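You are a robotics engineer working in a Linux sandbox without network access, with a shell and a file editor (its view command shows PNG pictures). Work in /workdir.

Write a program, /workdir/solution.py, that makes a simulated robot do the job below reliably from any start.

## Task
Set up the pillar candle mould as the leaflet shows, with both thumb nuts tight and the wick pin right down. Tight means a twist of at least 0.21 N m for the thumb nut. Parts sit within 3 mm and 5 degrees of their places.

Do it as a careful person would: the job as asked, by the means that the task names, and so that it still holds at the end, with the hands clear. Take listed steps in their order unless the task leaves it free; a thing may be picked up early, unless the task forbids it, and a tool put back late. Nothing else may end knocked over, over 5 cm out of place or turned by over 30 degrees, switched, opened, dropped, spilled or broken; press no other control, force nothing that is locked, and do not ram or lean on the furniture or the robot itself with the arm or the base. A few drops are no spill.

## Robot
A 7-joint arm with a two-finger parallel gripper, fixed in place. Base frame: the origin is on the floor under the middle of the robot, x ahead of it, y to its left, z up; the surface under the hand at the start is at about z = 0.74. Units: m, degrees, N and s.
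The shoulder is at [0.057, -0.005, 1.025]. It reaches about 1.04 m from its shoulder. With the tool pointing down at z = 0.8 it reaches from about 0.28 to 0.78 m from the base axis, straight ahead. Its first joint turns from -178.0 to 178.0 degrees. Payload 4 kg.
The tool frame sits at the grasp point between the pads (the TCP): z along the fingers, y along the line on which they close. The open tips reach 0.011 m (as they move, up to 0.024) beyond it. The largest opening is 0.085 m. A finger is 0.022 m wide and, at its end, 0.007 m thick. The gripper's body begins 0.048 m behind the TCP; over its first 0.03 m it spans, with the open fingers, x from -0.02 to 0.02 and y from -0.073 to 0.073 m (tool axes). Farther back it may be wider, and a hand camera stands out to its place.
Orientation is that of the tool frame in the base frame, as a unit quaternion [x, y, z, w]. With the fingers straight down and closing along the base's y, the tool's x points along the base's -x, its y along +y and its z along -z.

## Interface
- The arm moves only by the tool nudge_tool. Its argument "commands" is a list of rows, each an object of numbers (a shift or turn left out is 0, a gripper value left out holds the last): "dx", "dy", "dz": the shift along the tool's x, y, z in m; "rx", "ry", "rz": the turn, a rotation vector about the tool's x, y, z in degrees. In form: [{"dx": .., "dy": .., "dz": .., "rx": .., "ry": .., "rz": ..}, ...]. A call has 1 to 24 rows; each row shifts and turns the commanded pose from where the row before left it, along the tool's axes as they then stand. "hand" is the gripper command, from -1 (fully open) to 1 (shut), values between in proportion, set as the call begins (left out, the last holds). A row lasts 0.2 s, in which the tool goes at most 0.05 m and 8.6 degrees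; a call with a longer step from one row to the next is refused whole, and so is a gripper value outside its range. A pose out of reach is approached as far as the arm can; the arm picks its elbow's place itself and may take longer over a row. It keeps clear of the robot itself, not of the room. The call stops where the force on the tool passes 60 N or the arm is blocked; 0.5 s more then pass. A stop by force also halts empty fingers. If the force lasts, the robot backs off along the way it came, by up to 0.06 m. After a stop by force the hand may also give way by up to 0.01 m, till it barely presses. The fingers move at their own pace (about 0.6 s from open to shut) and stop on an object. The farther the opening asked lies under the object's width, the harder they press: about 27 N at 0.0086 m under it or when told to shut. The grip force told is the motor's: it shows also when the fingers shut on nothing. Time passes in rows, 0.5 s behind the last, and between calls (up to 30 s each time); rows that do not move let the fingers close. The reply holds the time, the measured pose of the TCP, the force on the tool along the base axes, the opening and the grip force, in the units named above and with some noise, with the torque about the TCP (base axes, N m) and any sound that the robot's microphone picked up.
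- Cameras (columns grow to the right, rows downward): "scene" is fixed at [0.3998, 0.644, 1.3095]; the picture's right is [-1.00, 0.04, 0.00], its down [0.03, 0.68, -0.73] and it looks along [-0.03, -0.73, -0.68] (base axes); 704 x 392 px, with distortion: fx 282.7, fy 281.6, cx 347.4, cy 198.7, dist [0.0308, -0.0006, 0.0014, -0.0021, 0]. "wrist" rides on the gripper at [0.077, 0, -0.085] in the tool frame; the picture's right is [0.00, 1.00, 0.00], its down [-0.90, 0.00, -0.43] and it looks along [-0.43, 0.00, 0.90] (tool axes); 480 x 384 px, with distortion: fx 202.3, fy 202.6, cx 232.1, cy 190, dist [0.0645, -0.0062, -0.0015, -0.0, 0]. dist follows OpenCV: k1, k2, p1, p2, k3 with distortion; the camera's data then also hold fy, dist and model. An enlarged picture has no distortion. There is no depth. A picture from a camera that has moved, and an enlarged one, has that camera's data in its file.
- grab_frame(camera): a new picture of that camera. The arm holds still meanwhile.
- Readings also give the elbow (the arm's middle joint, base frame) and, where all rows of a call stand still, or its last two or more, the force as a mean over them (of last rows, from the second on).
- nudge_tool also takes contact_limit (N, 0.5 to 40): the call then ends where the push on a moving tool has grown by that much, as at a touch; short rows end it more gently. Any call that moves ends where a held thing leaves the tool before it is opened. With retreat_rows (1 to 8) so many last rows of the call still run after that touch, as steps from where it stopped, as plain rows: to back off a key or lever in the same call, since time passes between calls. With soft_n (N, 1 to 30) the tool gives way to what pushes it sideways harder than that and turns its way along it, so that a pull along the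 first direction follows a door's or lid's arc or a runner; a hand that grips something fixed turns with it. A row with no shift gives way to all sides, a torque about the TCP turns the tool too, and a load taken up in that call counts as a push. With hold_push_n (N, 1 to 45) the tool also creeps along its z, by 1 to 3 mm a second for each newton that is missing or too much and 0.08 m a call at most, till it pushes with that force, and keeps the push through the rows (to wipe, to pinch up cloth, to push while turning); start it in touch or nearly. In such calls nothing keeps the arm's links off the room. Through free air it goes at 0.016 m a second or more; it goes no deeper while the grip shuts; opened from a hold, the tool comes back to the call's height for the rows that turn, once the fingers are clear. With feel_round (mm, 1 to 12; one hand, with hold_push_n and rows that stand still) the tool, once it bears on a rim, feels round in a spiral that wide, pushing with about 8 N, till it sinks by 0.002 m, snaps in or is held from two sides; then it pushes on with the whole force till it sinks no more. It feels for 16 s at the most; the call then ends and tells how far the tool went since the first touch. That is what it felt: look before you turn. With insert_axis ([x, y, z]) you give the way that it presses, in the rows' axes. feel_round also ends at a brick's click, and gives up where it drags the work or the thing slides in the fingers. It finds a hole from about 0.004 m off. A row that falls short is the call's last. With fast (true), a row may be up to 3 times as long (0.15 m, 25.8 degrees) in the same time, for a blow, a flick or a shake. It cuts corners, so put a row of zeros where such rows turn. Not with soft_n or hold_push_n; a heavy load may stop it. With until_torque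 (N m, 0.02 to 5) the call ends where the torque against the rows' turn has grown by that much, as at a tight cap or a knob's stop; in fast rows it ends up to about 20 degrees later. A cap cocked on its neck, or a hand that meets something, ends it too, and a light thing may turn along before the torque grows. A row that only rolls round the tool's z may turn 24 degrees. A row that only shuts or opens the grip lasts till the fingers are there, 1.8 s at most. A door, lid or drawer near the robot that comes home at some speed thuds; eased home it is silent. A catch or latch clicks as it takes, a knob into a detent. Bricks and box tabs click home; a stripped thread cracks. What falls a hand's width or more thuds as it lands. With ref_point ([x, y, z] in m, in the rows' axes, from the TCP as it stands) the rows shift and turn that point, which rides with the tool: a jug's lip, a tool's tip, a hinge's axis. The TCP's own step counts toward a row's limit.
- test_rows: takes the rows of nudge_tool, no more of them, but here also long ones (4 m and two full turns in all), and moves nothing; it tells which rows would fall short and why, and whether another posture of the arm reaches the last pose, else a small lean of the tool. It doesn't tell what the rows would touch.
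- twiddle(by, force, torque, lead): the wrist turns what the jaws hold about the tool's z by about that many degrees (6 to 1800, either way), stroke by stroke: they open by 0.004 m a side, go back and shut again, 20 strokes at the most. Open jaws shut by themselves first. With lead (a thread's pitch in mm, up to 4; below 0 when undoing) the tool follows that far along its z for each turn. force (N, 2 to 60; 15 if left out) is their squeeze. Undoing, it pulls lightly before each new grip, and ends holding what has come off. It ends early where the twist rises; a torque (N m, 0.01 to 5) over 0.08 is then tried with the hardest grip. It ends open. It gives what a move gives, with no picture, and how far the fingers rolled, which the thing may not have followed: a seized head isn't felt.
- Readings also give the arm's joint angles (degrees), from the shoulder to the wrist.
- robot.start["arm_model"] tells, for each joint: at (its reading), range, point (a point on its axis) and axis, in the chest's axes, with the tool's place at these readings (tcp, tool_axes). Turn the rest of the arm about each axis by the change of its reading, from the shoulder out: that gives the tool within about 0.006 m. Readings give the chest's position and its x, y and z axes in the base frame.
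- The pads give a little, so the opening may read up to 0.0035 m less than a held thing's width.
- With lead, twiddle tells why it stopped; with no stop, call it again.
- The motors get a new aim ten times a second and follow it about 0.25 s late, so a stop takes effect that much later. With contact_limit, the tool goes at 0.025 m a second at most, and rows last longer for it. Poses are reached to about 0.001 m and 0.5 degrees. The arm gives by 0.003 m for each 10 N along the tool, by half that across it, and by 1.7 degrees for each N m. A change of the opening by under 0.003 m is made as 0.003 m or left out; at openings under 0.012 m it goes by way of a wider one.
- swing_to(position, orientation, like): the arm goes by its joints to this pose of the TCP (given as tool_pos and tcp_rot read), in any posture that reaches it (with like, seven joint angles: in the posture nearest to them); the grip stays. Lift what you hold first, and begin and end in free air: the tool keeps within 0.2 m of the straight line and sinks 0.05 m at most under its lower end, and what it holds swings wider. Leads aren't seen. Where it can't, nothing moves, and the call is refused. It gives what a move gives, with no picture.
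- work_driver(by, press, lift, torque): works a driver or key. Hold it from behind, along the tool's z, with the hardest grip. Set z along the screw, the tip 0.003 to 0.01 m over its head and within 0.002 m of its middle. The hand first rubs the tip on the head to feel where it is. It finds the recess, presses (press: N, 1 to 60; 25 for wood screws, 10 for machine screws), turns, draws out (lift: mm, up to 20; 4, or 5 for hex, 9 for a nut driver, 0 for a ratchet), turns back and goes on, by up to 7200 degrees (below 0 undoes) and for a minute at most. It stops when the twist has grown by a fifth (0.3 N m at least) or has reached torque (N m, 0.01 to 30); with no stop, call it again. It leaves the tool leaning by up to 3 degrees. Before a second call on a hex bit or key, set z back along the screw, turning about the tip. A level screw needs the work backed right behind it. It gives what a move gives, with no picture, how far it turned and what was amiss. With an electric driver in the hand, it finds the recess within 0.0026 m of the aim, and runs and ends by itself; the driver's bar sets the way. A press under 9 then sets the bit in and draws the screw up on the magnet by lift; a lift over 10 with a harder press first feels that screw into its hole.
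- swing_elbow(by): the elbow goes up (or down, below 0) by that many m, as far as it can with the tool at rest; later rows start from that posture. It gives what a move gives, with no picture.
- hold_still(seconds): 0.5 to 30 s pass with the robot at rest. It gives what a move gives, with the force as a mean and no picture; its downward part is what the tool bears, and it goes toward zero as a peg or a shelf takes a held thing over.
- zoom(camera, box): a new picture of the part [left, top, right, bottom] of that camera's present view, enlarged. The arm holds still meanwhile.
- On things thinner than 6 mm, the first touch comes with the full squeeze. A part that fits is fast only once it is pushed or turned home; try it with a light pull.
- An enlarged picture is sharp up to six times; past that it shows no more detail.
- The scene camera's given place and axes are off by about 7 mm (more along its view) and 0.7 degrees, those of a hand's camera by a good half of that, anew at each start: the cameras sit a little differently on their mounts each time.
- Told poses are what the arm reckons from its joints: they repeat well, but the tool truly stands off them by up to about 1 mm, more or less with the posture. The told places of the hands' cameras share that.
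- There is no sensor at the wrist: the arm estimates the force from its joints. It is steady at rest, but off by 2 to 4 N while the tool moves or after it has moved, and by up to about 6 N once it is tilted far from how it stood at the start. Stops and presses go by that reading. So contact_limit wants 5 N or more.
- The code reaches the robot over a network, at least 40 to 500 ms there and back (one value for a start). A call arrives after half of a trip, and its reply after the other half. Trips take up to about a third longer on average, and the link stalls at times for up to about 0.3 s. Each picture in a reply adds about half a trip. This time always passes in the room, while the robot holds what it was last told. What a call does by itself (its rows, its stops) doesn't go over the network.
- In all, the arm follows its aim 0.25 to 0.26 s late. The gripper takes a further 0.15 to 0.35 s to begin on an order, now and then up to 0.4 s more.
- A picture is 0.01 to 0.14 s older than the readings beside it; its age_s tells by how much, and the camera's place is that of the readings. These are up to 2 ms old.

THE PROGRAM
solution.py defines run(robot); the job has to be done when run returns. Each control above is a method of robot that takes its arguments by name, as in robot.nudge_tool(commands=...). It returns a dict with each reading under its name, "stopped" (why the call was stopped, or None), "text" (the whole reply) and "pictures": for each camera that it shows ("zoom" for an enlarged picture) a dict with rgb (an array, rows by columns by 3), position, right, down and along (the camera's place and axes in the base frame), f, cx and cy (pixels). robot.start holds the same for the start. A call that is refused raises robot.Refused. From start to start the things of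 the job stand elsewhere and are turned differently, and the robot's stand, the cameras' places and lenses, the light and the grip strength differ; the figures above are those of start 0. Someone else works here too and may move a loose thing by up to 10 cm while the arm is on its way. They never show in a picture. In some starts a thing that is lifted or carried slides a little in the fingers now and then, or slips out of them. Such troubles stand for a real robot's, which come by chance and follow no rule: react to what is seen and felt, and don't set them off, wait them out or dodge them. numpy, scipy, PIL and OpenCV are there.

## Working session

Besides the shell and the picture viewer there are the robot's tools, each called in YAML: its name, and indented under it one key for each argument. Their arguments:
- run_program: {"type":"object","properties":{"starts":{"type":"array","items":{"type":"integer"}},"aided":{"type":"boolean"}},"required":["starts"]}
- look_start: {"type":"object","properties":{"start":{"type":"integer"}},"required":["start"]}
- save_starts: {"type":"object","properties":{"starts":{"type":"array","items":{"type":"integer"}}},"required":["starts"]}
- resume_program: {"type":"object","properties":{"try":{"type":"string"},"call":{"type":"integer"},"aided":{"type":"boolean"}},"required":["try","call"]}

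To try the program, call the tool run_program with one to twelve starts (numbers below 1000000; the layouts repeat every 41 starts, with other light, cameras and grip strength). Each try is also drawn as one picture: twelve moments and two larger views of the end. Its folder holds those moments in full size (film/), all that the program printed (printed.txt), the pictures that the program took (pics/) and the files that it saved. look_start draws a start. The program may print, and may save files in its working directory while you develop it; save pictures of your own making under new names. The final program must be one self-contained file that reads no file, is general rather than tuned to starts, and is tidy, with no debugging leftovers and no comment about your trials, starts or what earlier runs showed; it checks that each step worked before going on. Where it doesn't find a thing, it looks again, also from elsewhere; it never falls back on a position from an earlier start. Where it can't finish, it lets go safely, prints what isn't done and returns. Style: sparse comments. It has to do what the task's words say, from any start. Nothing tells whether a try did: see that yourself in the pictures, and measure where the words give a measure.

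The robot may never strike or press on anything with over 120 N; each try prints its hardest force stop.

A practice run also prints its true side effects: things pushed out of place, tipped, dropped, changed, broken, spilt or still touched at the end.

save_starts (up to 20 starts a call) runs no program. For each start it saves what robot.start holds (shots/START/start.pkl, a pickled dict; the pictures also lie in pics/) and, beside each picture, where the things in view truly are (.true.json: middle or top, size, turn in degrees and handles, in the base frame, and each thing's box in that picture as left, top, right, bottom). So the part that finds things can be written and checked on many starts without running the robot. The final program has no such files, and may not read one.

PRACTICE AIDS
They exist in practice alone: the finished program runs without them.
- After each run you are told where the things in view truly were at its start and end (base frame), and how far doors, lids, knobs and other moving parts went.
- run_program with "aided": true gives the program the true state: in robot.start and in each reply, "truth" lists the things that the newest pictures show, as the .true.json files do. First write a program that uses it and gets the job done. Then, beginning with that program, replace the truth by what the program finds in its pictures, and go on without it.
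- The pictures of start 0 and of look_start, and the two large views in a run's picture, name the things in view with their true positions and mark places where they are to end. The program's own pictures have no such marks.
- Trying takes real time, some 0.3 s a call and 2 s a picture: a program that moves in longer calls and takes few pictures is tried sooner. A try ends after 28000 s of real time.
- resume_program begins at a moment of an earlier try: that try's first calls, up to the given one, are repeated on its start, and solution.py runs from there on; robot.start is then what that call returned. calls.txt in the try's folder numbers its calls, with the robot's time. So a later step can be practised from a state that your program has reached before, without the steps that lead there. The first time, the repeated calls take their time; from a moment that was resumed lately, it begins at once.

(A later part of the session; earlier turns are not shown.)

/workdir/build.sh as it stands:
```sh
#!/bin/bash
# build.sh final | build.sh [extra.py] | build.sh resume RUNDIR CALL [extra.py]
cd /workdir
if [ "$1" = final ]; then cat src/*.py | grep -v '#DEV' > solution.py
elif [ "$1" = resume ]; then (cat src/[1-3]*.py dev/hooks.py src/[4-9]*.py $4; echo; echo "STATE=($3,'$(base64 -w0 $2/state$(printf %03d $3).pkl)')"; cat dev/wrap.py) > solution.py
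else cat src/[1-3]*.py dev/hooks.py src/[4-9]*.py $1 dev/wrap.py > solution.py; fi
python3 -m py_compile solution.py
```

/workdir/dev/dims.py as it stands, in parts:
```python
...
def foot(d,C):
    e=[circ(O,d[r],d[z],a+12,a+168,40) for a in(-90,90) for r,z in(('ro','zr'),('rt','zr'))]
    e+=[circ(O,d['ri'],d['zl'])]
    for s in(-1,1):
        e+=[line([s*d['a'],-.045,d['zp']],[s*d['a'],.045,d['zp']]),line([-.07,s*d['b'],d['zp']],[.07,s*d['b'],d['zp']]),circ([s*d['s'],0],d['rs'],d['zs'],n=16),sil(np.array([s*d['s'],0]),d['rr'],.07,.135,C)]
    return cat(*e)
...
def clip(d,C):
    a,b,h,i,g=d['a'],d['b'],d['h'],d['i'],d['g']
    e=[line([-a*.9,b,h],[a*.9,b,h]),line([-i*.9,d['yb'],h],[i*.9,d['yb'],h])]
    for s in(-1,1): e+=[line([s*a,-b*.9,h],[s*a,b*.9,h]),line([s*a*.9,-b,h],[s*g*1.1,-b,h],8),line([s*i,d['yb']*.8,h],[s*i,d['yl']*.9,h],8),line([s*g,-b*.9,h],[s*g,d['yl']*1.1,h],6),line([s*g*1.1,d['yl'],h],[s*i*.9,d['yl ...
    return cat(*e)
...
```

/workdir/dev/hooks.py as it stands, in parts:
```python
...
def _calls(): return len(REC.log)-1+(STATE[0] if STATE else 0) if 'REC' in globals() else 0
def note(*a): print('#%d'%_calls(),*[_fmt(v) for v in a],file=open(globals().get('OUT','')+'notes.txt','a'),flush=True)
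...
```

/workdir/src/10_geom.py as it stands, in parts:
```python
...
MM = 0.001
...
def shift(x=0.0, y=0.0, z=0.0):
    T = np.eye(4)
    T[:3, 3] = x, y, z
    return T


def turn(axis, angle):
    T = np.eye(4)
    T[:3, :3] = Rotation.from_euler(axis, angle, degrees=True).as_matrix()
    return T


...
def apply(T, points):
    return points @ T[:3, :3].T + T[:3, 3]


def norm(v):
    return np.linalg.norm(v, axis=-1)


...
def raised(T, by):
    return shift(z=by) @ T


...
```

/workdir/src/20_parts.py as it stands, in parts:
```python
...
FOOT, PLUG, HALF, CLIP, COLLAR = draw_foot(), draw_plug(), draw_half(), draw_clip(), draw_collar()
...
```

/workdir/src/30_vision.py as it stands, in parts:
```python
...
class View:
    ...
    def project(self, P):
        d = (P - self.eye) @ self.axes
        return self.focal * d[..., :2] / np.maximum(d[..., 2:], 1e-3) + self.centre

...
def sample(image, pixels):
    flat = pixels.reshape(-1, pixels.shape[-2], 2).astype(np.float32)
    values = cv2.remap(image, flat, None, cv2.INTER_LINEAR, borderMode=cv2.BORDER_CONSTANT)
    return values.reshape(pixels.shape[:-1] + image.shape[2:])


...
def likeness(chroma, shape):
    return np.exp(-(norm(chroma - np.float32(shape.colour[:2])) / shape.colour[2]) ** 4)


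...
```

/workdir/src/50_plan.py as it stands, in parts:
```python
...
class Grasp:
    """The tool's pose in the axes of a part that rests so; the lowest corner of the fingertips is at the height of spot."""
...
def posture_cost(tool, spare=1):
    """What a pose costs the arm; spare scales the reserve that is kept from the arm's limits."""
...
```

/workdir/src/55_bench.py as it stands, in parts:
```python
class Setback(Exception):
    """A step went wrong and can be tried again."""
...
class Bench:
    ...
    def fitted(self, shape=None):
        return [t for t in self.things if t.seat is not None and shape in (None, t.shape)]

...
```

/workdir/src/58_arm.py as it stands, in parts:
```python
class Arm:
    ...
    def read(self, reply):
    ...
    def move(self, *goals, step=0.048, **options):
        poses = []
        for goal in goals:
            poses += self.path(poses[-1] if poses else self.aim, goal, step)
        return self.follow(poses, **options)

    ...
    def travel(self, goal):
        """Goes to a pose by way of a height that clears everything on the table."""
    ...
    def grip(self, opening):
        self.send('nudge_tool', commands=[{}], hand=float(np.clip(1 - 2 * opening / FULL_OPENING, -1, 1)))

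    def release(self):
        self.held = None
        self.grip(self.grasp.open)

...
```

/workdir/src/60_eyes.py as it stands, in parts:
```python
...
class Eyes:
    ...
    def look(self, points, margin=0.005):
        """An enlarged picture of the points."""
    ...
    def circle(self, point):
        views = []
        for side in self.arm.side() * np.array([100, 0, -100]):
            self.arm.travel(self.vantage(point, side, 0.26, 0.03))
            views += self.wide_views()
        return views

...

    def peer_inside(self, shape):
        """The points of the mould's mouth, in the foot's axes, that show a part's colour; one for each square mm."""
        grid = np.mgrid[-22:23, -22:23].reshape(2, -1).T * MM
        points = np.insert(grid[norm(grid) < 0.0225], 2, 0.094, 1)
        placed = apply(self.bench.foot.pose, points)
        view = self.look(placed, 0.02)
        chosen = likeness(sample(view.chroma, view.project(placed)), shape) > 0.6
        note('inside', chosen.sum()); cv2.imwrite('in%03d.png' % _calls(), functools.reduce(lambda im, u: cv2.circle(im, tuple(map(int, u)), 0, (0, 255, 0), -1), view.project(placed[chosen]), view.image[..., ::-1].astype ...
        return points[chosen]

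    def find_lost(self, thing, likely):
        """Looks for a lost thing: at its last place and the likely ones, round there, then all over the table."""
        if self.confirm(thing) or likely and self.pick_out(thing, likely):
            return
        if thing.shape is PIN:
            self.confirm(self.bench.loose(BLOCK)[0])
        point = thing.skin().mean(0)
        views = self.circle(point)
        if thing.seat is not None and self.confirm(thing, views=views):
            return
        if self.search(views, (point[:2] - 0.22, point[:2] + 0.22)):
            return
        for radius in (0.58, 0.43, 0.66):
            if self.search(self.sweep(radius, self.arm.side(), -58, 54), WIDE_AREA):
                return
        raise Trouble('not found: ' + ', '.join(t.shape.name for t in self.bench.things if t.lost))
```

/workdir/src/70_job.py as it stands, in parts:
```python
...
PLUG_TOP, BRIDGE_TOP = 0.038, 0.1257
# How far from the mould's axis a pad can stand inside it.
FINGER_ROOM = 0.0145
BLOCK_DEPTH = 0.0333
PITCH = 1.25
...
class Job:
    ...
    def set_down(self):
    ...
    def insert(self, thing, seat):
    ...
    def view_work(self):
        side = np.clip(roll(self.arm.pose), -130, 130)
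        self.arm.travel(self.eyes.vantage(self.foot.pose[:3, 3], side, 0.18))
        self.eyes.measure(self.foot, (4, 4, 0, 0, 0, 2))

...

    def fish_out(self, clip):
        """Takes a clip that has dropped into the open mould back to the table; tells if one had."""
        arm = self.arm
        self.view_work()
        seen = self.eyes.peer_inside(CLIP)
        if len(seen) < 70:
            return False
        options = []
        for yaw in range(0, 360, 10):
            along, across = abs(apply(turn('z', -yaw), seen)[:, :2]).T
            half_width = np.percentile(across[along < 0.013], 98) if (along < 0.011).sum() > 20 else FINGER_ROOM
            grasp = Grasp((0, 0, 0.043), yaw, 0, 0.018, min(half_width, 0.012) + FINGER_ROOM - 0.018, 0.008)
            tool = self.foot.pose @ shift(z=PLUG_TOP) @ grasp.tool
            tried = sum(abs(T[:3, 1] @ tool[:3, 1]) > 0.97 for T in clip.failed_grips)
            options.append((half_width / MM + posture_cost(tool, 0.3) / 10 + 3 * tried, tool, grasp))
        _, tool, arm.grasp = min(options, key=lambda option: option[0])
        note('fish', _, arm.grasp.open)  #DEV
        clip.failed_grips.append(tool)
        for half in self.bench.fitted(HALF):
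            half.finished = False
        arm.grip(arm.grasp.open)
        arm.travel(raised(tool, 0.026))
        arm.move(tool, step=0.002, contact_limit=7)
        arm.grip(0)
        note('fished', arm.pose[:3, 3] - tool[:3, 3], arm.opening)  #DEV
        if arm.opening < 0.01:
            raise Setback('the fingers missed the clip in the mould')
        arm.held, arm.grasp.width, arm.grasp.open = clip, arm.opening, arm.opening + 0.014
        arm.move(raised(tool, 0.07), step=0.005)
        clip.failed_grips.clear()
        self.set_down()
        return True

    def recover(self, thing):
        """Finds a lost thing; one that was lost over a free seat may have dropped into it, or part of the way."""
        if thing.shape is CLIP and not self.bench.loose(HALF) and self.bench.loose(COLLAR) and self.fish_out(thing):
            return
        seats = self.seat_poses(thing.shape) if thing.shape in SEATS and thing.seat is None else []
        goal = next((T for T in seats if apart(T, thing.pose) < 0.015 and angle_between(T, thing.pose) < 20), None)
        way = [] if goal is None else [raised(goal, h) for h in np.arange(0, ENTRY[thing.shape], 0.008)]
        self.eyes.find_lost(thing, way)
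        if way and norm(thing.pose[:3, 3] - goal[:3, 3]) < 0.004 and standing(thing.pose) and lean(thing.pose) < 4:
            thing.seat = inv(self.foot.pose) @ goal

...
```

```bash
cd /workdir; cat src/58_arm.py; cat dev/x_drop.py; grep -n "CLIP" src/20_parts.py src/50_plan.py src/55_bench.py; ls runs | tail -5; ls runs/048*/ | head -50
```

```text
class Arm:
    """Moves the tool to absolute poses, and keeps the newest readings and what the hand holds.

    The robot takes steps from its commanded pose and does not tell it, so aim keeps an estimate of that pose.
    """

    def __init__(self, robot):
        self.robot = robot
        self.held = self.grasp = None
        self.read(robot.start)
        self.aim, self.samples = self.pose.copy(), 1

    def read(self, reply):
        self.pose = shift(*reply['tool_pos'])
        self.pose[:3, :3] = Rotation.from_quat(reply['tcp_rot']).as_matrix()
        self.opening = reply['gripper_width']
        self.force = np.array(reply['force'])  #DEV
        self.joints = reply['joint angles']
        if self.held:
            self.held.pose = self.pose @ inv(self.grasp.tool)
        return reply

    def send(self, name, **options):
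        try:
            return self.read(getattr(self.robot, name)(**options))
        except self.robot.Refused as reason:
            self.aim, self.samples = self.pose.copy(), 1
            raise Setback(f'the robot refused a move: {reason}') from None

    def call(self, name, **options):
        """Runs a control after which the commanded pose is not known."""
        reply = self.send(name, **options)
        self.aim, self.samples = self.pose.copy(), 1
        return reply

    def side(self):
        return 1 if self.joints[6] > 0 else -1

    def path(self, start, goal, step, swing=8.4):
        """Poses along a straight line, rolling the way round that the last joint allows."""
        first = roll(start)
        if abs(first) > 120 and first * self.joints[6] < 0:
            first -= 360 * np.sign(first)
        spin = roll(goal) - first + azimuth(wrist(goal)) - azimuth(wrist(start))
        if angle_between(start, goal) < 30 and abs(spin) > 180:
            spin = wrap(spin)
        rest = Rotation.from_matrix((turn('z', spin) @ start)[:3, :3].T @ goal[:3, :3]).as_rotvec()
        way = goal[:3, 3] - start[:3, 3]
        count = int(max(1, np.ceil(norm(way) / step), np.ceil((abs(spin) + np.degrees(norm(rest))) / swing)))
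        poses = []
        for part in np.arange(1, count + 1) / count:
            T = turn('z', spin * part) @ start @ twists(np.r_[0, 0, 0, rest * part])[0]
            T[:3, 3] = start[:3, 3] + way * part
            poses.append(T)
        return poses

    def row(self, goal):
        """The step from the aim to a pose, rounded as the robot rounds it."""
        step = untwist(inv(self.aim) @ goal)
        step, spin = step[:3].round(4), np.degrees(step[3:]).round(2)
        self.aim = self.aim @ twists(np.r_[step, np.radians(spin)])[0]
        return dict(zip(('dx', 'dy', 'dz', 'rx', 'ry', 'rz'), np.r_[step, spin].tolist()))

    def follow(self, poses, **options):
        """Runs through the poses; returns why it stopped, or None."""
        for first in range(0, len(poses), 24):
            rows = [self.row(T) for T in poses[first:first + 24]]
            reply = self.send('nudge_tool', commands=rows, **options)
            miss, stopped = untwist(inv(self.aim) @ self.pose), reply['stopped']
            if not stopped and (OUT_OF_REACH in reply['text'] or not options and (norm(miss[:3]) > 0.008 or norm(miss[3:]) > 0.05)):
                stopped = OUT_OF_REACH
            if stopped or 'hold_push_n' in options:
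                self.aim, self.samples = self.pose.copy(), 1
            elif not options and first + 24 >= len(poses):
                self.samples = min(self.samples + 1, 6)
                self.aim = self.aim @ twists(miss / self.samples)[0]
            if 'left the tool' in (stopped or ''):
                self.send('hold_still', seconds=0.6)
            self.check_hold()
            if stopped:
                note('stopped', stopped[:60], self.force)  #DEV
                if not options and 'force' in stopped:
                    raise Setback('the arm ran into something')
                return stopped
        return None

    def check_hold(self):
        if self.held and self.opening < self.grasp.width / 2:
            self.held.lost, name, self.held = True, self.held.shape.name, None
            raise Setback(f'the {name} slipped out of the fingers')

    def move(self, *goals, step=0.048, **options):
        poses = []
        for goal in goals:
            poses += self.path(poses[-1] if poses else self.aim, goal, step)
        return self.follow(poses, **options)

    def bottom(self, tool):
        """The lowest point of the hand and its load with the tool at this pose."""
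        load = [lowest(self.held.shape, tool @ inv(self.grasp.tool))] if self.held else []
        return min([lowest(draw_hand(self.opening), tool), lowest(FITTINGS, tool)] + load)

    def aloft(self, tool):
        return raised(tool, max(0.0, CARRY - self.bottom(tool)))

    def ascent(self, tool):
        bottom = self.bottom(tool)
        return climb(tool, bottom) if bottom < CARRY - 0.004 else []

    def route(self, goal):
        up, down = [self.aim] + self.ascent(self.aim), self.ascent(goal)[::-1] + [goal]
        corners = up + [self.aloft(T) for T in self.path(up[-1], down[0], 0.04, 7.5)[:-1]] + down
        return [pulled_in(T) for T in corners[1:]]

    def travel(self, goal):
        """Goes to a pose by way of a height that clears everything on the table."""
        flipped = self.joints[5] < 0 and abs(self.joints[4]) > 90
        stopped = OUT_OF_REACH if flipped else self.move(*self.route(goal))
        if stopped == OUT_OF_REACH:
            self.rise(0.06)
            way = turn('z', azimuth(wrist(goal)))
            self.unfold(hand_down(apply(way, np.array([0.5, 0, TABLE + 0.33])), heading(way) + np.clip(roll(goal), -120, 120)))
            stopped = self.move(*self.route(goal))
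        if stopped:
            raise Setback(f'the arm was stopped on its way: {stopped}')

    def rise(self, beyond=0.0):
        self.move(*self.ascent(self.aim), step=0.021)
        if beyond:
            self.move(pulled_in(raised(self.aim, beyond)))

    def grip(self, opening):
        self.send('nudge_tool', commands=[{}], hand=float(np.clip(1 - 2 * opening / FULL_OPENING, -1, 1)))

    def release(self):
        self.held = None
        self.grip(self.grasp.open)

    def swing(self, goal, posture):
        self.call('swing_to', position=goal[:3, 3].tolist(), like=[float(q) for q in posture],
                  orientation=Rotation.from_matrix(goal[:3, :3]).as_quat().tolist())
        self.check_hold()

    def unfold(self, goal):
        """Swings to a pose with the elbow on top; a wrist that is bent the wrong way is first turned over, high up."""
        posture = np.array([azimuth(wrist(goal)), 20, 0, 80, 0, 80, roll(goal)])
        stages = np.clip(self.joints[4:], -170, 170), (0, -20, roll(goal)), (0, 20, roll(goal))
        for stage in stages if self.joints[5] < 0 else ():
            stage = np.r_[posture[0], 10, 0, 70, stage]
            for joints in np.linspace(self.joints, stage, int(abs(stage - self.joints).max() / 48) + 2)[1:]:
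                self.swing(tool_at(joints), joints)
        self.swing(goal, posture)



_fh = Job.fit_held
_drop = dict(n=0, rng=np.random.default_rng(5))
def _fh2(self):
    arm = self.arm
    if arm.held.shape is CLIP:
        if _drop['n'] >= DROPS: raise Trouble('dev stop')
        _drop['n'] += 1
        r = _drop['rng']; thing = arm.held
        off = r.uniform(-0.007, 0.007, 2); tilt = r.uniform(-14, 14)
        tools = [self.foot.pose @ shift(*off, 0.16) @ turn('z', a) @ shift(z=0.02) @ turn('x', tilt) @ shift(z=-0.02) @ arm.grasp.tool for a in r.uniform(0, 360, 4)]
        tool = min(tools, key=posture_cost)
        arm.travel(pulled_in(tool))
        arm.release(); arm.grip(0)
        thing.lost = True
        note('INJECTED', off * 1000, tilt)
        return
    _fh(self)
Job.fit_held = _fh2
DROPS = 5
src/20_parts.py:330:FOOT, PLUG, HALF, CLIP, COLLAR = draw_foot(), draw_plug(), draw_half(), draw_clip(), draw_collar()
src/50_plan.py:22:    if shape is CLIP:
src/55_bench.py:24:        self.things = [Thing(shape) for shape in (FOOT, PLUG, COLLAR, NUT, NUT, BLOCK, PIN, CLIP, CLIP, BRIDGE, HALF, HALF)]
044_start34
045_start29
046_start29
047_start29
048_start96
calls.txt
film
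film.png
in128.png
in137.png
in146.png
in155.png
in170.png
in234.png
in249.png
in312.png
in319.png
log.pkl
notes.txt
o001.jpg
o002.jpg
o003.jpg
o004.jpg
o005.jpg
o006.jpg
o007.jpg
o008.jpg
o009.jpg
o010.jpg
o011.jpg
o012.jpg
o013.jpg
o014.jpg
o015.jpg
o016.jpg
o017.jpg
o018.jpg
o019.jpg
o020.jpg
o021.jpg
o022.jpg
o023.jpg
o024.jpg
o025.jpg
o026.jpg
o027.jpg
o028.jpg
o029.jpg
o030.jpg
o031.jpg
o032.jpg
o033.jpg
o034.jpg
o035.jpg
o036.jpg
```

```bash
cd /workdir; cat src/20_parts.py | sed -n 1,220p; grep -n "def likeness" -A14 src/30_vision.py; grep -n "class View" -A60 src/30_vision.py
```

```text
class Shape:
    """A drawing of a part: edges to look for, and solids that hide things or are in the way.

    It looks the same when turned by its period (0: by any angle) and, if its two ends are alike, after its flip.
    Its doubles are turns after which it looks similar from afar.
    """

    def __init__(self, name, spacing=1.5, colour=None, levels=(), period=360):
        self.name, self.spacing, self.colour, self.period = name, spacing, colour, period
        self.levels = [z * MM for z in levels]
        self.points, self.tangents, self.face = (np.zeros((0, 3)) for _ in range(3))
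        self.barrels, self.rims, self.boxes, self.tubes, self.rests = [], [], [], [], []
        self.flip, self.doubles = np.eye(4), []

    def add(self, points, tangents):
        self.points = np.vstack([self.points, points * MM])
        self.tangents = np.vstack([self.tangents, tangents])

    def spread(self, length):
        count = max(2, int(round(length / self.spacing)))
        return (np.arange(count) + 0.5) / count

    def line(self, a, b):
        a, b = np.array(a, float), np.array(b, float)
        parts = self.spread(norm(b - a))
        self.add(a + np.outer(parts, b - a), np.tile((b - a) / norm(b - a), (len(parts), 1)))

    def arc(self, radius, z, x=0, span=(0, 360)):
        first, last = np.radians(span)
        a = first + (last - first) * self.spread(max(radius, 5) * (last - first))
        self.add(np.c_[x + radius * np.cos(a), radius * np.sin(a), z + 0 * a], np.c_[-np.sin(a), np.cos(a), 0 * a])

    def barrel(self, radius, low, high, x=0, half=False):
        """An upright cylinder whose outline is an edge."""
        self.barrels.append((radius * MM, (low + (high - low) * self.spread(high - low)) * MM, x * MM, half))

    def rim(self, radius, z, slopes):
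        """A blunt round edge that shows only in outline; slopes are the elevations of its two faces' normals."""
        self.rims.append((radius * MM, z * MM, np.radians(slopes), 2 * np.pi * self.spread(2 * np.pi * radius)))

    def box(self, xs, ys, zs):
        limits = np.array([xs, ys, zs]) * MM
        self.boxes.append((limits.mean(1), abs(limits[:, 1] - limits[:, 0]) / 2))

    def tube(self, inner, outer, low, high, x=0, half=False):
        self.tubes.append((inner * MM, outer * MM, low * MM, high * MM, x * MM, half))

    def paint(self, points):
        self.face = np.vstack([self.face, np.array(points) * MM])

    def paint_ring(self, radius, z, span=(0, 360)):
        self.paint([(radius * np.cos(a), radius * np.sin(a), z) for a in np.radians(np.linspace(*span, 17)[1:])])

    def rest(self, pitch, spin, *grips):
        """A way to lie when fallen.

        A grip is a point's y and z, the fingertips' height, the width, the hand's heading and its tilts if not all will do.
        """
        pose = turn('y', pitch) @ turn('z', spin)
        pose = shift(*-apply(pose, self.middle())[:2], -apply(pose, self.skin())[:, 2].min()) @ pose
        self.rests.append((pose, [((*apply(pose, np.array([0, y, z]) * MM)[:2], height * MM), width * MM, yaw, tilts)
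                                  for y, z, height, width, yaw, *tilts in grips]))

    def middle(self):
        return (self.skin().min(0) + self.skin().max(0)) / 2

    def edges(self, eye):
        points, tangents = [self.points], [self.tangents]
        for radius, heights, x, half in self.barrels:
            away = np.hypot(eye[0] - x, eye[1])
            for side in (-1, 1) if away > 1.5 * radius else ():
                a = np.arctan2(eye[1], eye[0] - x) + side * np.arccos(radius / away)
                if not half or np.cos(a) > 0.15:
                    points.append(np.c_[0 * heights + x + radius * np.cos(a), 0 * heights + radius * np.sin(a), heights])
                    tangents.append(np.tile([0.0, 0, 1], (len(heights), 1)))
        for radius, z, slopes, a in self.rims:
            outward = eye[0] * np.cos(a) + eye[1] * np.sin(a) - radius
            a = a[np.not_equal(*(outward * np.cos(s) + (eye[2] - z) * np.sin(s) > 0 for s in slopes))]
            points.append(np.c_[radius * np.cos(a), radius * np.sin(a), z + 0 * a])
            tangents.append(np.c_[-np.sin(a), np.cos(a), 0 * a])
        return np.vstack(points), np.vstack(tangents)

    def distance(self, P):
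        """Signed distance from the solids."""
        def outside(*excess):
            return np.sqrt(sum(np.maximum(e, 0) ** 2 for e in excess)) + np.minimum(np.maximum.reduce(excess), 0)
        x, y, z = P[..., 0], P[..., 1], P[..., 2]
        nearest = np.full(x.shape, np.inf)
        for middle, half in self.boxes:
            nearest = np.minimum(nearest, outside(*(abs(c - m) - h for c, m, h in zip((x, y, z), middle, half))))
        for inner, outer, low, high, x0, half in self.tubes:
            r = np.hypot(x - x0, y)
            excess = [np.maximum(r - outer, inner - r if inner else -1), np.maximum(z - high, low - z)]
            nearest = np.minimum(nearest, outside(*excess, *([x0 - x] if half else [])))
        return nearest

    def skin(self):
        """Points spread over the solids' surfaces, for clearance checks."""
        if not hasattr(self, 'cloud'):
            def steps(low, high):
                return np.linspace(low, high, int((high - low) / 0.006) + 2)
            cloud = []
            for middle, half in self.boxes:
                grid = np.array(list(itertools.product(*(steps(-h, h) for h in half))))
                cloud += list(middle + grid[(abs(grid) > half - 1e-6).any(1)])
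            for inner, outer, low, high, x0, half in self.tubes:
                angles = steps(-np.pi * outer, np.pi * outer) / outer / (2 if half else 1)
                rings = [(outer, z) for z in steps(low, high)] + [(inner, low), (inner, high)]
                cloud += [(x0 + r * np.cos(a), r * np.sin(a), z) for r, z in rings for a in angles]
            self.cloud = np.array(cloud)
        return self.cloud


def draw_foot():
    s = Shape('foot', 2.0, colour=(-0.13, -0.02, 0.15), levels=(15.4, 26), period=180)
    for k in (-1, 1):
        s.line((k * 79.8, -45, 15.4), (k * 79.8, 45, 15.4))
        s.line((-70, k * 54.9, 15.4), (70, k * 54.9, 15.4))
        for radius in (30.1, 32.5):
            s.arc(radius, 26, span=(k * 90 + 11, k * 90 + 169))
        s.arc(3, 140, x=k * 60)
        s.barrel(3.95, 70, 136, x=k * 60)
        s.tube(0, 4, 16, 139, x=k * 60)
    s.box((-79.5, 79.5), (-54.5, 54.5), (0, 15.4))
    s.tube(29.5, 32.5, 16, 25.8)
    s.paint([(x, y, 15.4) for x in (-65, -45, 45, 65) for y in (-40, -20, 20, 40)])
    return s


def draw_plug():
    s = Shape('plug', colour=(1.15, -0.1, 0.45), levels=(19.75, 22), period=0)
    s.arc(7.4, 22)
    s.rim(22.25, 22, (36, 90))
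    s.rim(23.9, 19.75, (0, 36))
    s.rim(23.9, 0.8, (-90, 0))
    s.barrel(23.9, 3, 19)
    s.tube(0, 23.8, 0.8, 19.75)
    s.tube(0, 22.25, 0, 21.8)
    s.paint_ring(15, 22)
    s.rest(90, 0, (0, 15, 14, 48, 0))
    s.rest(180, 0, (0, 0, 3, 48, 0))
    return s


def draw_half():
    """The origin is on the mould's axis; the wall bulges towards x."""
    s = Shape('half', colour=(0, 0, 0.25), levels=(79.8,))
    for z in (0.2, 79.8):
        s.arc(27.45, z, span=(-82, 82))
        s.arc(25.2, z, span=(-88, 88))
    for k in (-1, 1):
        s.spacing = 1.0
        for z in (0.2, 79.8):
            s.line((0.25, k * 26, z), (0.25, k * 37.5, z))
            s.line((2.8, k * 28, z), (2.8, k * 37.5, z))
            for x in (1.2, 3.75):
                s.line((x, k * 39.1, z), (x, k * 40.9, z))
            s.line((1.3, k * 41, z), (3.6, k * 41, z))
        s.spacing = 2.5
        for x, y in ((0.25, 24.5), (0.25, 42.05), (5.1, 42.05), (5.1, 37.85)):
            s.line((x, k * y, 7), (x, k * y, 73))
        s.box((0.25, 2.8), (k * 26, k * 41), (0, 79.8))
        s.box((0.25, 5.1), (k * 37.85, k * 42.05), (5, 75))
    s.tube(24.5, 27.6, 2, 78, half=True)
    s.tube(25.2, 27.45, 0, 79.8, half=True)
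    s.barrel(27.6, 3, 77, half=True)
    s.paint_ring(26.3, 79.8, span=(-80, 80))
    s.rest(90, 0, (-33, 40, 18.5, 18.5, 0), (33, 40, 18.5, 18.5, 0))
    s.rest(90, 180, (0, 40, 6, 54, 0))
    s.flip, s.doubles = shift(z=0.08) @ turn('x', 180), [turn('z', 180)]
    return s


def draw_clip():
    """The slot opens towards -y."""
    s = Shape('clip', 1.0, colour=(0.7, -0.7, 0.4), levels=(59.7,))
    for z in (0.3, 59.7):
        s.line((-8.4, 6.2, z), (8.4, 6.2, z))
        s.line((-5.3, 2.7, z), (5.3, 2.7, z))
        for k in (-1, 1):
            s.line((k * 8.9, -5.7, z), (k * 8.9, 5.7, z))
            s.line((k * 8.4, -6.2, z), (k * 4.2, -6.2, z))
            s.line((k * 5.75, 2.3, z), (k * 5.75, -2.5, z))
            s.line((k * 3.75, -5.8, z), (k * 3.75, -3.2, z))
    s.spacing = 2.5
    s.box((-8.9, 8.9), (2.7, 6.2), (0.3, 59.7))
    for k in (-1, 1):
        for x, y in ((8.8, 6.1), (8.8, -6.1), (3.8, -6.1)):
            s.line((k * x, y, 2), (k * x, y, 58))
        s.box((k * 5.75, k * 8.9), (-6.2, 6.2), (0.3, 59.7))
        s.box((k * 3.75, k * 8.9), (-6.2, -2.9), (0.3, 59.7))
        s.paint([(k * 7.3, y, 59.7) for y in (-4, -1, 2, 4.5)] + [(k * x, 4.5, 59.7) for x in (1.5, 4.5)])
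    for spin in (0, 90, 180, 270):
        s.rest(90, spin, (0, 30, 2.2, 18 if spin % 180 else 12.5, 0), (0, 30, 2.2, 60, 90))
    s.flip, s.doubles = shift(z=0.06) @ turn('y', 180), [turn('z', a) for a in (90, 180, 270)]
    return s


def draw_collar():
    s = Shape('collar', colour=(0.2, -1.2, 0.55), levels=(20.6,), period=0)
    for radius, z in ((28.5, 20.6), (24.9, 20.6), (28.5, 6.8), (22.8, 0.2), (20.35, 0.2)):
        s.arc(radius, z)
    s.barrel(28.5, 8, 20)
    s.tube(24.9, 28.5, 6.8, 20.6)
    s.tube(20.4, 22.8, 0, 6.8)
    s.tube(22, 24.2, 3, 9)
    s.paint_ring(26.7, 20.6)
    s.rest(90, 0, (0, 15, 18.5, 57, 0))
    s.rest(180, 0, (0, 0, 1.7, 57, 0))
    s.doubles = [turn('x', 180)]
    return s


def draw_bridge():
    s = Shape('bridge', colour=(0, 0.02, 0.2), levels=(11.5, 22), period=180)
    s.arc(8, 21.8)
    s.arc(4.5, 21.8)
    for k in (-1, 1):
        s.arc(5.6, 11.7, x=k * 60)
        for z in (0.5, 11.5):
65:def likeness(chroma, shape):
66-    return np.exp(-(norm(chroma - np.float32(shape.colour[:2])) / shape.colour[2]) ** 4)
67-
68-
69-def unhidden(points, eye, solid, place, margin):
70-    """Which points the eye sees past a solid; place takes both into the solid's axes."""
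71-    rays, lengths = eye - points, norm(eye - points)[:, None]
72-    along = points[:, None] + rays[:, None] * np.minimum(SIGHT_STEPS / lengths, 1)[..., None]
73-    return (solid.distance(apply(place, along)) > margin).all(1)
74-
75-
76-def visible_edges(shape, pose, view, others=()):
77-    """The edge points and tangents, in the part's axes, that nothing known hides; foreshortened edges are thinned."""
78-    eye = apply(inv(pose), view.eye)
79-    points, tangents = shape.edges(eye)
4:class View:
5-    """A picture, with the tool's pose and opening and the camera's pose in the tool's axes."""
6-
7-    def __init__(self, picture, tool, opening, camera):
8-        self.image = picture['rgb'].astype(np.float32)
9-        self.size = np.array(self.image.shape[1::-1])
10-        self.focal, self.centre = picture['f'], np.array([picture['cx'], picture['cy']])
11-        self.eye, self.axes = apply(tool, camera[:3, 3]), tool[:3, :3] @ camera[:3, :3]
12-        self.tool, self.hand = tool, draw_hand(opening)
13-        self.fields = {}
14-
15-    def project(self, P):
16-        d = (P - self.eye) @ self.axes
17-        return self.focal * d[..., :2] / np.maximum(d[..., 2:], 1e-3) + self.centre
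18-
19-    def shows(self, pixels, border=3):
20-        return ((pixels > border) & (pixels < self.size - 1 - border)).all(-1)
21-
22-    def pixel_size(self, point):
23-        return max((point - self.eye) @ self.axes[:, 2], 0.02) / self.focal
24-
25-    def field(self, scale):
26-        """Edge directions as doubled-angle vectors of length up to 1, in the picture shrunk by scale."""
27-        if scale not in self.fields:
28-            image = cv2.resize(self.image, None, fx=1 / scale, fy=1 / scale, interpolation=cv2.INTER_AREA)
29-            self.fields[scale] = edge_field(image)
30-        return self.fields[scale]
31-
32-    @functools.cached_property
33-    def glare(self):
34-        """1 where the picture is burnt out, so that no edge can show."""
35-        return cv2.erode(np.float32(cv2.blur(self.image.mean(-1), (3, 3)) > 244), np.ones((3, 3)))
36-
37-    @functools.cached_property
38-    def chroma(self):
39-        """Logarithms of red and blue over green, with the colour cast taken off."""
40-        logs = np.log(cv2.GaussianBlur(self.image, (0, 0), 0.8) + 6)
41-        chroma = logs[..., [0, 2]] - logs[..., 1:2]
42-        grey = chroma[(norm(chroma) < 0.12) & (logs[..., 1] > 4.2)]
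43-        return chroma - (np.median(grey, 0) if len(grey) > 2000 else 0)
44-
45-
46-def sample(image, pixels):
47-    flat = pixels.reshape(-1, pixels.shape[-2], 2).astype(np.float32)
48-    values = cv2.remap(image, flat, None, cv2.INTER_LINEAR, borderMode=cv2.BORDER_CONSTANT)
49-    return values.reshape(pixels.shape[:-1] + image.shape[2:])
50-
51-
52-def edge_field(image):
53-    smooth = cv2.GaussianBlur(image, (0, 0), 0.7)
54-    gx, gy = (cv2.Sobel(smooth, cv2.CV_32F, *order) / 8 for order in ((1, 0), (0, 1)))
55-    power = (gx * gx + gy * gy).mean(-1)
56-    field = np.stack([(gx * gx - gy * gy).mean(-1), 2 * (gx * gy).mean(-1)], -1)
57-    return cv2.GaussianBlur(field / (power + 12)[..., None], (0, 0), 0.7)
58-
59-
60-def doubled_normals(directions):
61-    x, y = directions[..., 0], directions[..., 1]
62-    return np.stack([y * y - x * x, -2 * x * y], -1) / (x * x + y * y + 1e-18)[..., None]
63-
64-
```

```bash
cd /workdir; python3 - <<'E'
import cv2,glob,numpy as np
fs=sorted(glob.glob('runs/048_start96/in*.png'))
ims=[cv2.resize(cv2.imread(f),(480,384)) for f in fs]
for im,f in zip(ims,fs): cv2.putText(im,f[-9:],(5,20),0,0.6,(255,0,0),2)
while len(ims)%3: ims.append(ims[0]*0)
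cv2.imwrite('dev/v.png',np.vstack([np.hstack(ims[i:i+3]) for i in range(0,len(ims),3)]))
E
grep -nE "INJ|inside|fish|SETBACK" runs/048_start96/notes.txt; sed -n 1,140p src/50_plan.py
```

```text
11:#125 INJECTED [4.3 4.3] 0.429
14:#128 inside 243
15:#128 fish 15.6 0.0265
17:#132 fished [0.7 1.0 17.7]mm 0
18:#132 SETBACK the fingers missed the clip in the mould
21:#134 SETBACK the arm was stopped on its way: stopped in row 3: the held thing left the tool; the commanded pose is now the measured one
24:#137 inside 264
25:#137 fish 14.8 0.0265
27:#141 fished [0.6 0.6 16.8]mm 0
28:#141 SETBACK the fingers missed the clip in the mould
31:#143 SETBACK the arm was stopped on its way: stopped in row 3: the held thing left the tool; the commanded pose is now the measured one
34:#146 inside 441
35:#146 fish 20.7 0.0265
37:#150 fished [0.5 0.4 17.6]mm 0
38:#150 SETBACK the fingers missed the clip in the mould
41:#152 SETBACK the arm was stopped on its way: stopped in row 3: the held thing left the tool; the commanded pose is now the measured one
44:#155 inside 333
45:#155 fish 9.51 0.024
46:#159 fished [-0.1 0.1 0.5]mm 0.018
52:#170 inside 0
116:#231 INJECTED [-6.4 -6.3] 14
119:#234 inside 261
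120:#234 fish 18.7 0.0265
122:#238 fished [-0.5 1.0 11.9]mm 0.014
128:#249 inside 0
189:#309 INJECTED [5.6 4.8] -3.01
192:#312 inside 296
193:#312 fish 12 0.0265
195:#316 fished [0.4 1.0 12.0]mm 0.0056
196:#316 SETBACK the fingers missed the clip in the mould
199:#319 inside 0
CARRY = TABLE + 0.158
NEAREST, REACH = 0.29, 0.727


class Grasp:
    """The tool's pose in the axes of a part that rests so; the lowest corner of the fingertips is at the height of spot."""

    def __init__(self, spot, yaw, tilt, width, play, depth, cost=0.0, rest=np.eye(4)):
        self.width, self.open = width, min(width + play, FULL_OPENING)
        self.cost, self.up = cost + abs(tilt) / 8, rest[2, :3]
        slant = np.radians(abs(tilt))
        lift = depth * np.cos(slant) + 0.011 * np.sin(slant)
        self.tool = (inv(rest) @ shift(*spot) @ shift(z=lift) @ turn('z', yaw) @ turn('x', 180) @ turn('y', tilt)
                     @ shift(z=depth - tip_reach(width)))


def grasps(shape):
    tilts = (0, -10, 10, -20, 20, -30, 30, -40, 40)
    if shape is HALF:
        return [Grasp((0.0258 * np.cos(np.radians(a)), 0.0258 * np.sin(np.radians(a)), 0.058), a + side, tilt, 0.005, 0.017, 0.01,
                      abs(abs(a) - 45) / 10) for a in (-65, -55, -45, -35, -15, 15, 35, 45, 55, 65) for side in (-90, 90) for tilt in tilts]
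    if shape is CLIP:
        return [Grasp((0, y, z), side, tilt, 0.018, 0.014, depth, cost) for side in (-90, 90) for tilt in tilts + (-5, 5, -15, 15)
                for y, z, depth, cost in ((0.003, 0.044, 0.008, 0), (0.0075, 0.048, 0.005, 4))]
    if shape is BRIDGE:
        return ([Grasp((0, 0, 0.0025), 0, tilt, 0.022, 0.014, 0.004) for tilt in tilts[:5]]
                + [Grasp((0, 0, 0.0128), yaw, tilt, 0.016, 0.014, 0.004, 4) for yaw in range(0, 180, 30) for tilt in tilts[:5]])
    if shape is FOOT:
        return [Grasp((0, 0, 0.0178), yaw, tilt, 0.065, 0.014, 0.004) for yaw in (-50, -35, -20, 20, 35, 50) for tilt in tilts[:7]]
    low, width, depth = {PLUG: (0.012, 0.048, 0.004), COLLAR: (0.0085, 0.057, 0.006), NUT: (0.005, 0.029, 0.006),
                         PIN: (0.111, 0.018, 0.008)}[shape]
    return [Grasp((0, 0, low), 0, tilt, width, 0.014, depth) for tilt in tilts]


def fallen_grasps(shape):
    usual = [side * tilt for side in (-1, 1) for tilt in (5, 18, 30, 38, 45, 52, 60)]
    return [Grasp(spot, yaw + 90 - 90 * side, side * tilt, width, 0.014, 0.005 if lean(rest) > 45 else 0.0068, 4 * index, rest)
            for rest, grips in shape.rests for index, (spot, width, yaw, tilts) in enumerate(grips)
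            for side in (-1, 1) for tilt in tilts or usual]


def twins(shape, pose):
    """The poses in which a part looks and fits the same."""
    return [pose @ turn('z', a) for a in np.arange(0, 360, shape.period or (180 if lean(pose) > 45 else 15))]


def doubles(shape, pose):
    """The poses, at the same place and height, that can be taken for this one from afar."""
    poses = [pose @ shift(*shape.middle()) @ R @ shift(*-shape.middle()) for R in shape.doubles]
    return [raised(T, lowest(shape, pose) - lowest(shape, T)) for T in poses]


def overbend(tool):
    """How far the wrist would be bent too far; a rolled hand draws the elbow aside, which bends it more."""
    return norm(bend(tool)) + abs(roll(tool)) / 16 - 112


def pulled_in(tool):
    """The pose moved towards or from the robot and straightened, if need be, till the arm reaches it."""
    arm = wrist(tool) - SHOULDER
    allowed = np.sqrt(np.maximum(np.square([NEAREST, REACH]) - arm[2] ** 2, 0.01))
    tool = shift(*(arm[:2] * (np.clip(norm(arm[:2]), *allowed) / norm(arm[:2]) - 1))) @ tool
    excess = overbend(tool)
    if excess > 0:
        tool[:3, :3] = Rotation.from_rotvec(-0.7 * excess * bend(tool) / norm(bend(tool)), degrees=True).as_matrix() @ tool[:3, :3]
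    return tool


def climb(tool, bottom):
    """Poses up from the tool's, till a point now at height bottom clears everything on the table."""
    rise = max(CARRY - bottom, 0.01)
    return [pulled_in(raised(tool, h)) for h in np.linspace(0, rise, int(rise / 0.02) + 2)[1:]]


def lowest(shape, pose):
    return apply(pose, shape.skin())[:, 2].min()


def gap(solids, cloud):
    """The least distance between posed shapes and a cloud of points."""
    least = 0.05
    for shape, pose in solids:
        local = apply(inv(pose), cloud)
        extent = shape.skin()
        local = local[((local > extent.min(0) - 0.02) & (local < extent.max(0) + 0.02)).all(1)]
        least = min(least, shape.distance(local).min(initial=1))
    return least


def posture_cost(tool, spare=1):
    """What a pose costs the arm; spare scales the reserve that is kept from the arm's limits."""
    if (not NEAREST + 0.01 * spare < stretch(tool) < REACH - 0.005 * spare or abs(roll(tool)) > 155 - 5 * spare
            or overbend(tool) > -2 * spare or norm(wrist(tool)[:2] - SHOULDER[:2]) < 0.2 or tool[2, 2] > -0.45):
        return np.inf
    return (100 * max(0.0, stretch(tool) - 0.68, (0.35 - stretch(tool)) / 3) + max(0.0, abs(roll(tool)) - 100) / 25
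            + max(0.0, lean(tool) - 45) / 5)


def access_cost(shape, pose, grasp, cloud, lift, spare=1):
    """What it costs to come from above to a part with this grasp and to leave again; inf if that can't be done.

    The part has to go straight up by lift before it is free; with a lift of 0 it is left where it is.
    """
    tool = pose @ grasp.tool
    cost = max(posture_cost(tool, spare), posture_cost(raised(tool, lift), spare))
    if not np.isfinite(cost):
        return cost
    hands = [draw_hand(opening) for opening in (grasp.width, grasp.open)]
    if min(lowest(part, tool) for part in hands + [FITTINGS]) < TABLE + 0.0015 * spare:
        return np.inf
    near = cloud[norm(cloud[:, :2] - (tool[:2, 3] + wrist(tool)[:2]) / 2) < 0.25]
    way = climb(tool, lowest(shape, pose) if lift else lowest(hands[1], tool))
    room = min(gap([(hands[0], tool)], near), *(gap([(hands[1], T), (FITTINGS, T)], near) for T in [tool] + way))
    swept = gap([(shape, T @ inv(grasp.tool)) for T in way if lift and apart(T, tool) + angle_between(T, tool) * MM > MM], cloud)
    if room < 0.0015 * spare or swept < 0.003 * spare:
        return np.inf
    return cost + max(0.0, 0.008 - room) * 600


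def best_access(shape, poses, grasp, cloud, lift, limit=np.inf, spare=1):
    """The cheapest of the poses to take or leave a part in with this grasp, as (cost, pose)."""
    best = limit, None
    for bound, pose in sorted(((posture_cost(T @ grasp.tool, spare), T) for T in poses), key=lambda entry: entry[0]):
        if bound >= best[0]:
            break
        cost = access_cost(shape, pose, grasp, cloud, lift, spare)
        if cost < best[0]:
            best = cost, pose
    return best


def plan_touch(shape, pose, choices, cloud):
    """The best of the grasps for a part that stays in its place, made out for that very pose."""
    best = np.inf, None
    for grasp in sorted(choices, key=lambda g: g.cost):
        cost, twin = best_access(shape, twins(shape, pose), grasp, cloud, 0, best[0] - grasp.cost, 0.5)
        if twin is not None:
            grasp.tool = inv(pose) @ twin @ grasp.tool
            best = cost + grasp.cost, grasp
    if best[1] is None:
```

View /workdir/dev/v.png

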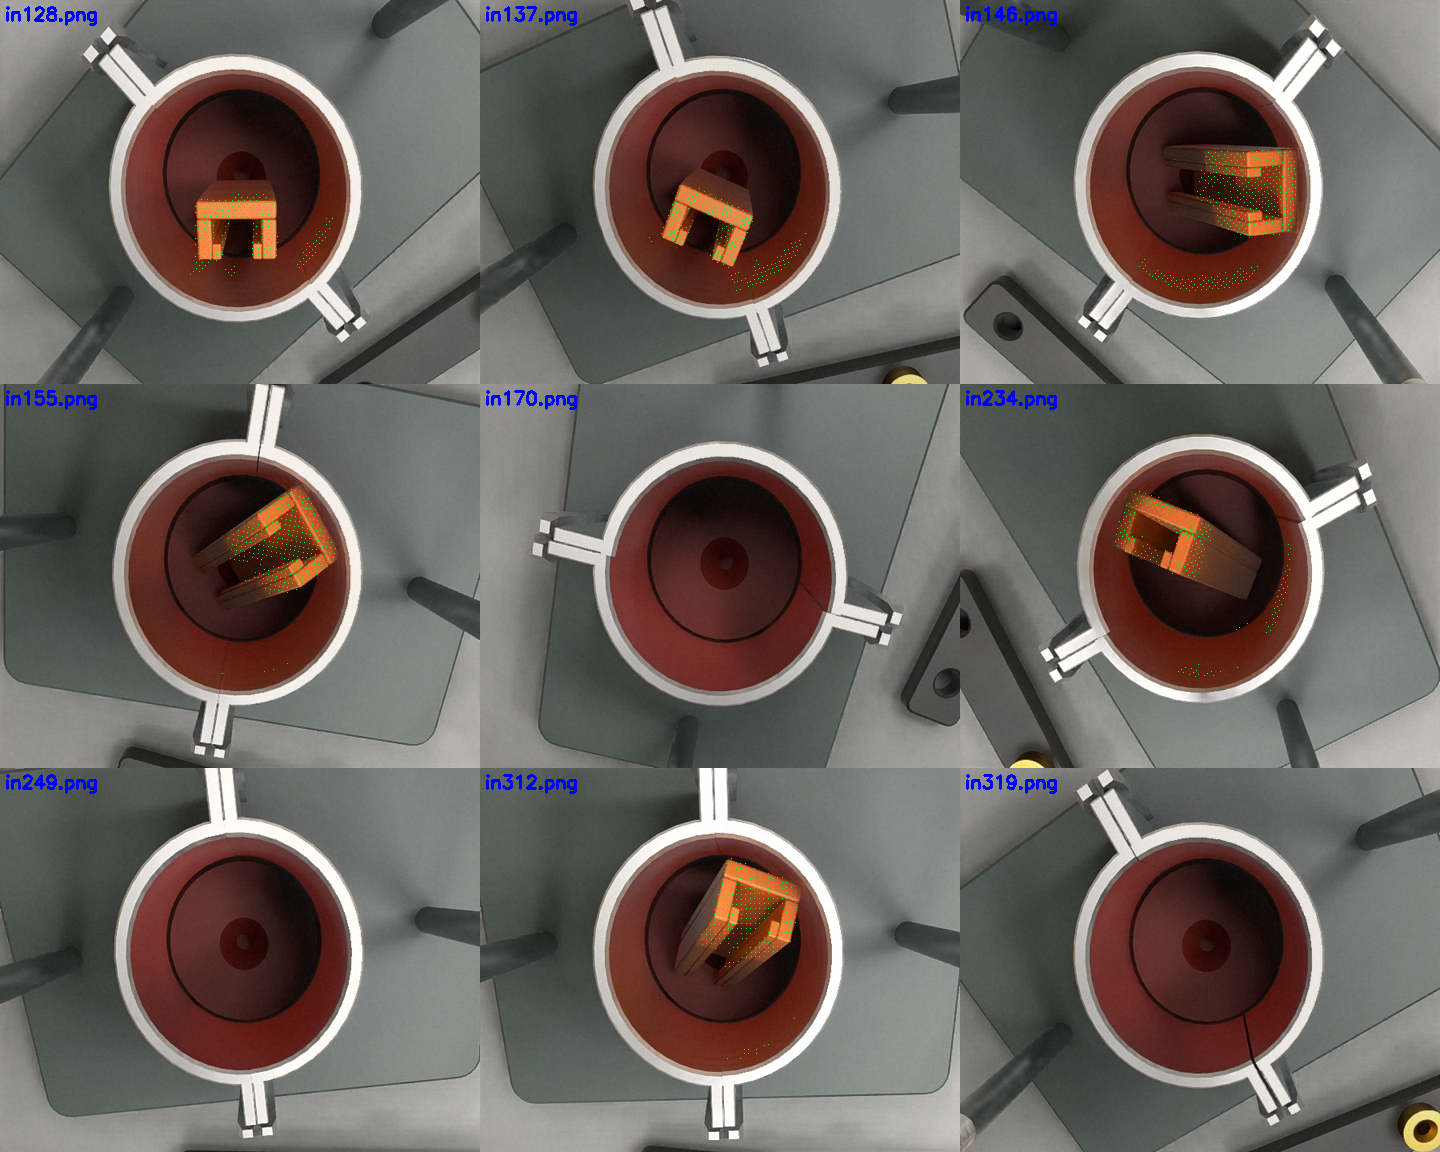

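```bash
cd /workdir; python3 - <<'E'
import re
p='src/60_eyes.py'; s=open(p).read()
a=s.index("    def peer_inside"); b=s.index("    def find_lost")
s=s[:a]+'''    def peer_inside(self, shape):
        """The lit top of a part that stands in the mould, as points in the foot's axes; none if there is no such part."""
        grid = np.mgrid[-22:23, -22:23].reshape(2, -1).T * MM
        points = np.insert(grid[norm(grid) < 0.0225], 2, 0.095, 1)
        placed = apply(self.bench.foot.pose, points)
        view = self.look(placed, 0.02)
        pixels = view.project(placed)
        shine = sample(view.image, pixels).sum(1) * (likeness(sample(view.chroma, pixels), shape) > 0.6)
        chosen = (shine > 0.75 * np.sort(shine)[-20]) & (np.count_nonzero(shine) > 70)
        note('inside', np.count_nonzero(shine), chosen.sum()); cv2.imwrite('in%03d.png' % _calls(), functools.reduce(lambda im, u: cv2.circle(im, tuple(map(int, u)), 1, (0, 255, 0), -1), pixels[chosen], view.image[..., ::-1].astype(np.uint8).copy()))  #DEV
        return points[chosen]

'''+s[b:]
open(p,'w').write(s)
p='src/70_job.py'; s=open(p).read()
a=s.index("    def fish_out"); b=s.index("    def recover")
s=s[:a]+'''    def fish_out(self, clip):
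        """Takes a clip that has dropped into the open mould back to the table; tells if one had."""
        arm = self.arm
        self.view_work()
        top = self.eyes.peer_inside(CLIP)
        if not len(top):
            return False
        options = []
        for yaw in range(0, 360, 5):
            grasp = Grasp((0, 0, 0.043), yaw, 0, 0.018, 0.006, 0.008)
            tool = self.foot.pose @ shift(z=PLUG_TOP) @ grasp.tool
            spread = np.percentile(abs(apply(turn('z', -yaw), top)[:, 1]), 98)
            tried = sum(abs(T[:3, 1] @ tool[:3, 1]) > 0.99 for T in clip.failed_grips)
            options.append((spread / MM + posture_cost(tool, 0.3) / 10 + tried, tool, grasp))
        _, tool, arm.grasp = min(options, key=lambda option: option[0])
        note('fish', _)  #DEV
        clip.failed_grips.append(tool)
        for half in self.bench.fitted(HALF):
            half.finished = False
        arm.grip(arm.grasp.open)
        arm.travel(raised(tool, 0.026))
        arm.move(tool, step=0.002, contact_limit=7)
        if arm.pose[2, 3] < tool[2, 3] + 0.01:
            arm.grip(0)
        note('fished', arm.pose[:3, 3] - tool[:3, 3], arm.opening)  #DEV
        if not 0.002 < arm.opening < 0.0225:
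            arm.release()
            arm.move(raised(tool, 0.026), step=0.005)
            raise Setback('the fingers missed the clip in the mould')
        arm.held, arm.grasp.width, arm.grasp.open = clip, min(arm.opening, 0.018), 0.032
        arm.move(raised(tool, 0.07), step=0.005)
        clip.failed_grips.clear()
        self.set_down()
        return True

'''+s[b:]
s=s.replace("""# How far from the mould's axis a pad can stand inside it.
FINGER_ROOM = 0.0145
""","")
open(p,'w').write(s)
E
./build.sh resume runs/043_start96 103 dev/x_drop.py
```

```text
(no output)
```

resume_program:
  try: "043_start96"
  call: 103

```text
start 96: the program ran to its end; ended at 946 s after 427 calls; force stops 0; side effects: none; picture: runs/049_start96/film.png
truly, at the start (base frame, m): mould foot middle [0.47, 0.188, 0.81], turned -88.0 degrees; mould plug middle [0.347, 0.328, 0.751], turned 0.0 degrees; mould half middle [0.613, 0.096, 0.78], turned 18.0 degrees; mould clip middle [0.546, 0.009, 0.77], turned -100.0 degrees; mould half middle [0.618, 0.201, 0.78], turned -117.0 degrees; mould clip middle [0.486, 0.016, 0.77], turned -69.0 degrees; pouring collar middle [0.53, 0.343, 0.75], turned 86.0 degrees; mould bridge middle [0.374, 0.148, 0.751], turned -95.0 degrees; wick pin middle [0.5, -0.11, 0.81], turned -122.0 degrees; thumb nut middle [0.314, 0.137, 0.748], turned -39.0 degrees; thumb nut middle [0.439, 0.047, 0.748], turned 63.0 degrees
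truly, at the end (base frame, m): mould foot middle [0.47, 0.188, 0.81], turned -88.0 degrees; mould half middle [0.47, 0.174, 0.8], turned -88.0 degrees; mould clip middle [0.616, 0.188, 0.77], turned 30.0 degrees; mould half middle [0.469, 0.202, 0.8], turned 92.0 degrees; mould clip middle [0.486, 0.016, 0.77], turned -69.0 degrees; pouring collar middle [0.53, 0.343, 0.75], turned 86.0 degrees; mould bridge middle [0.374, 0.148, 0.751], turned -95.0 degrees; wick pin middle [0.5, -0.11, 0.81], turned -122.0 degrees; thumb nut middle [0.314, 0.137, 0.748], turned -39.0 degrees; thumb nut middle [0.439, 0.047, 0.748], turned 63.0 degrees; leaflet middle [0.803, 0.091, 0.873], turned -97.0 degrees; pin block middle [0.5, -0.112, 0.76], turned -122.0 degrees
Trying again: the fingers missed the clip in the mould.
Traceback (most recent call last):
  File "solution.py", line 2098, in run
    job.assemble()
    ~~~~~~~~~~~~^^
  File "solution.py", line 2061, in assemble
    if not self.next_step():
           ~~~~~~~~~~~~~~^^
  File "solution.py", line 2034, in next_step
    return self.follow_leaflet()
           ~~~~~~~~~~~~~~~~~~~^^
  File "solution.py", line 2042, in follow_leaflet
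    self.fit_held()
    ~~~~~~~~~~~~~^^
  File "solution.py", line 2110, in _fh2
    if _drop['n'] >= DROPS: raise Trouble('dev stop')
                            ^^^^^^^^^^^^^^^^^^^^^^^^^
<run_path>.Trouble: dev stop
Stopped: dev stop. Not done: collar, nut, nut, pin, clip, clip, bridge.
```

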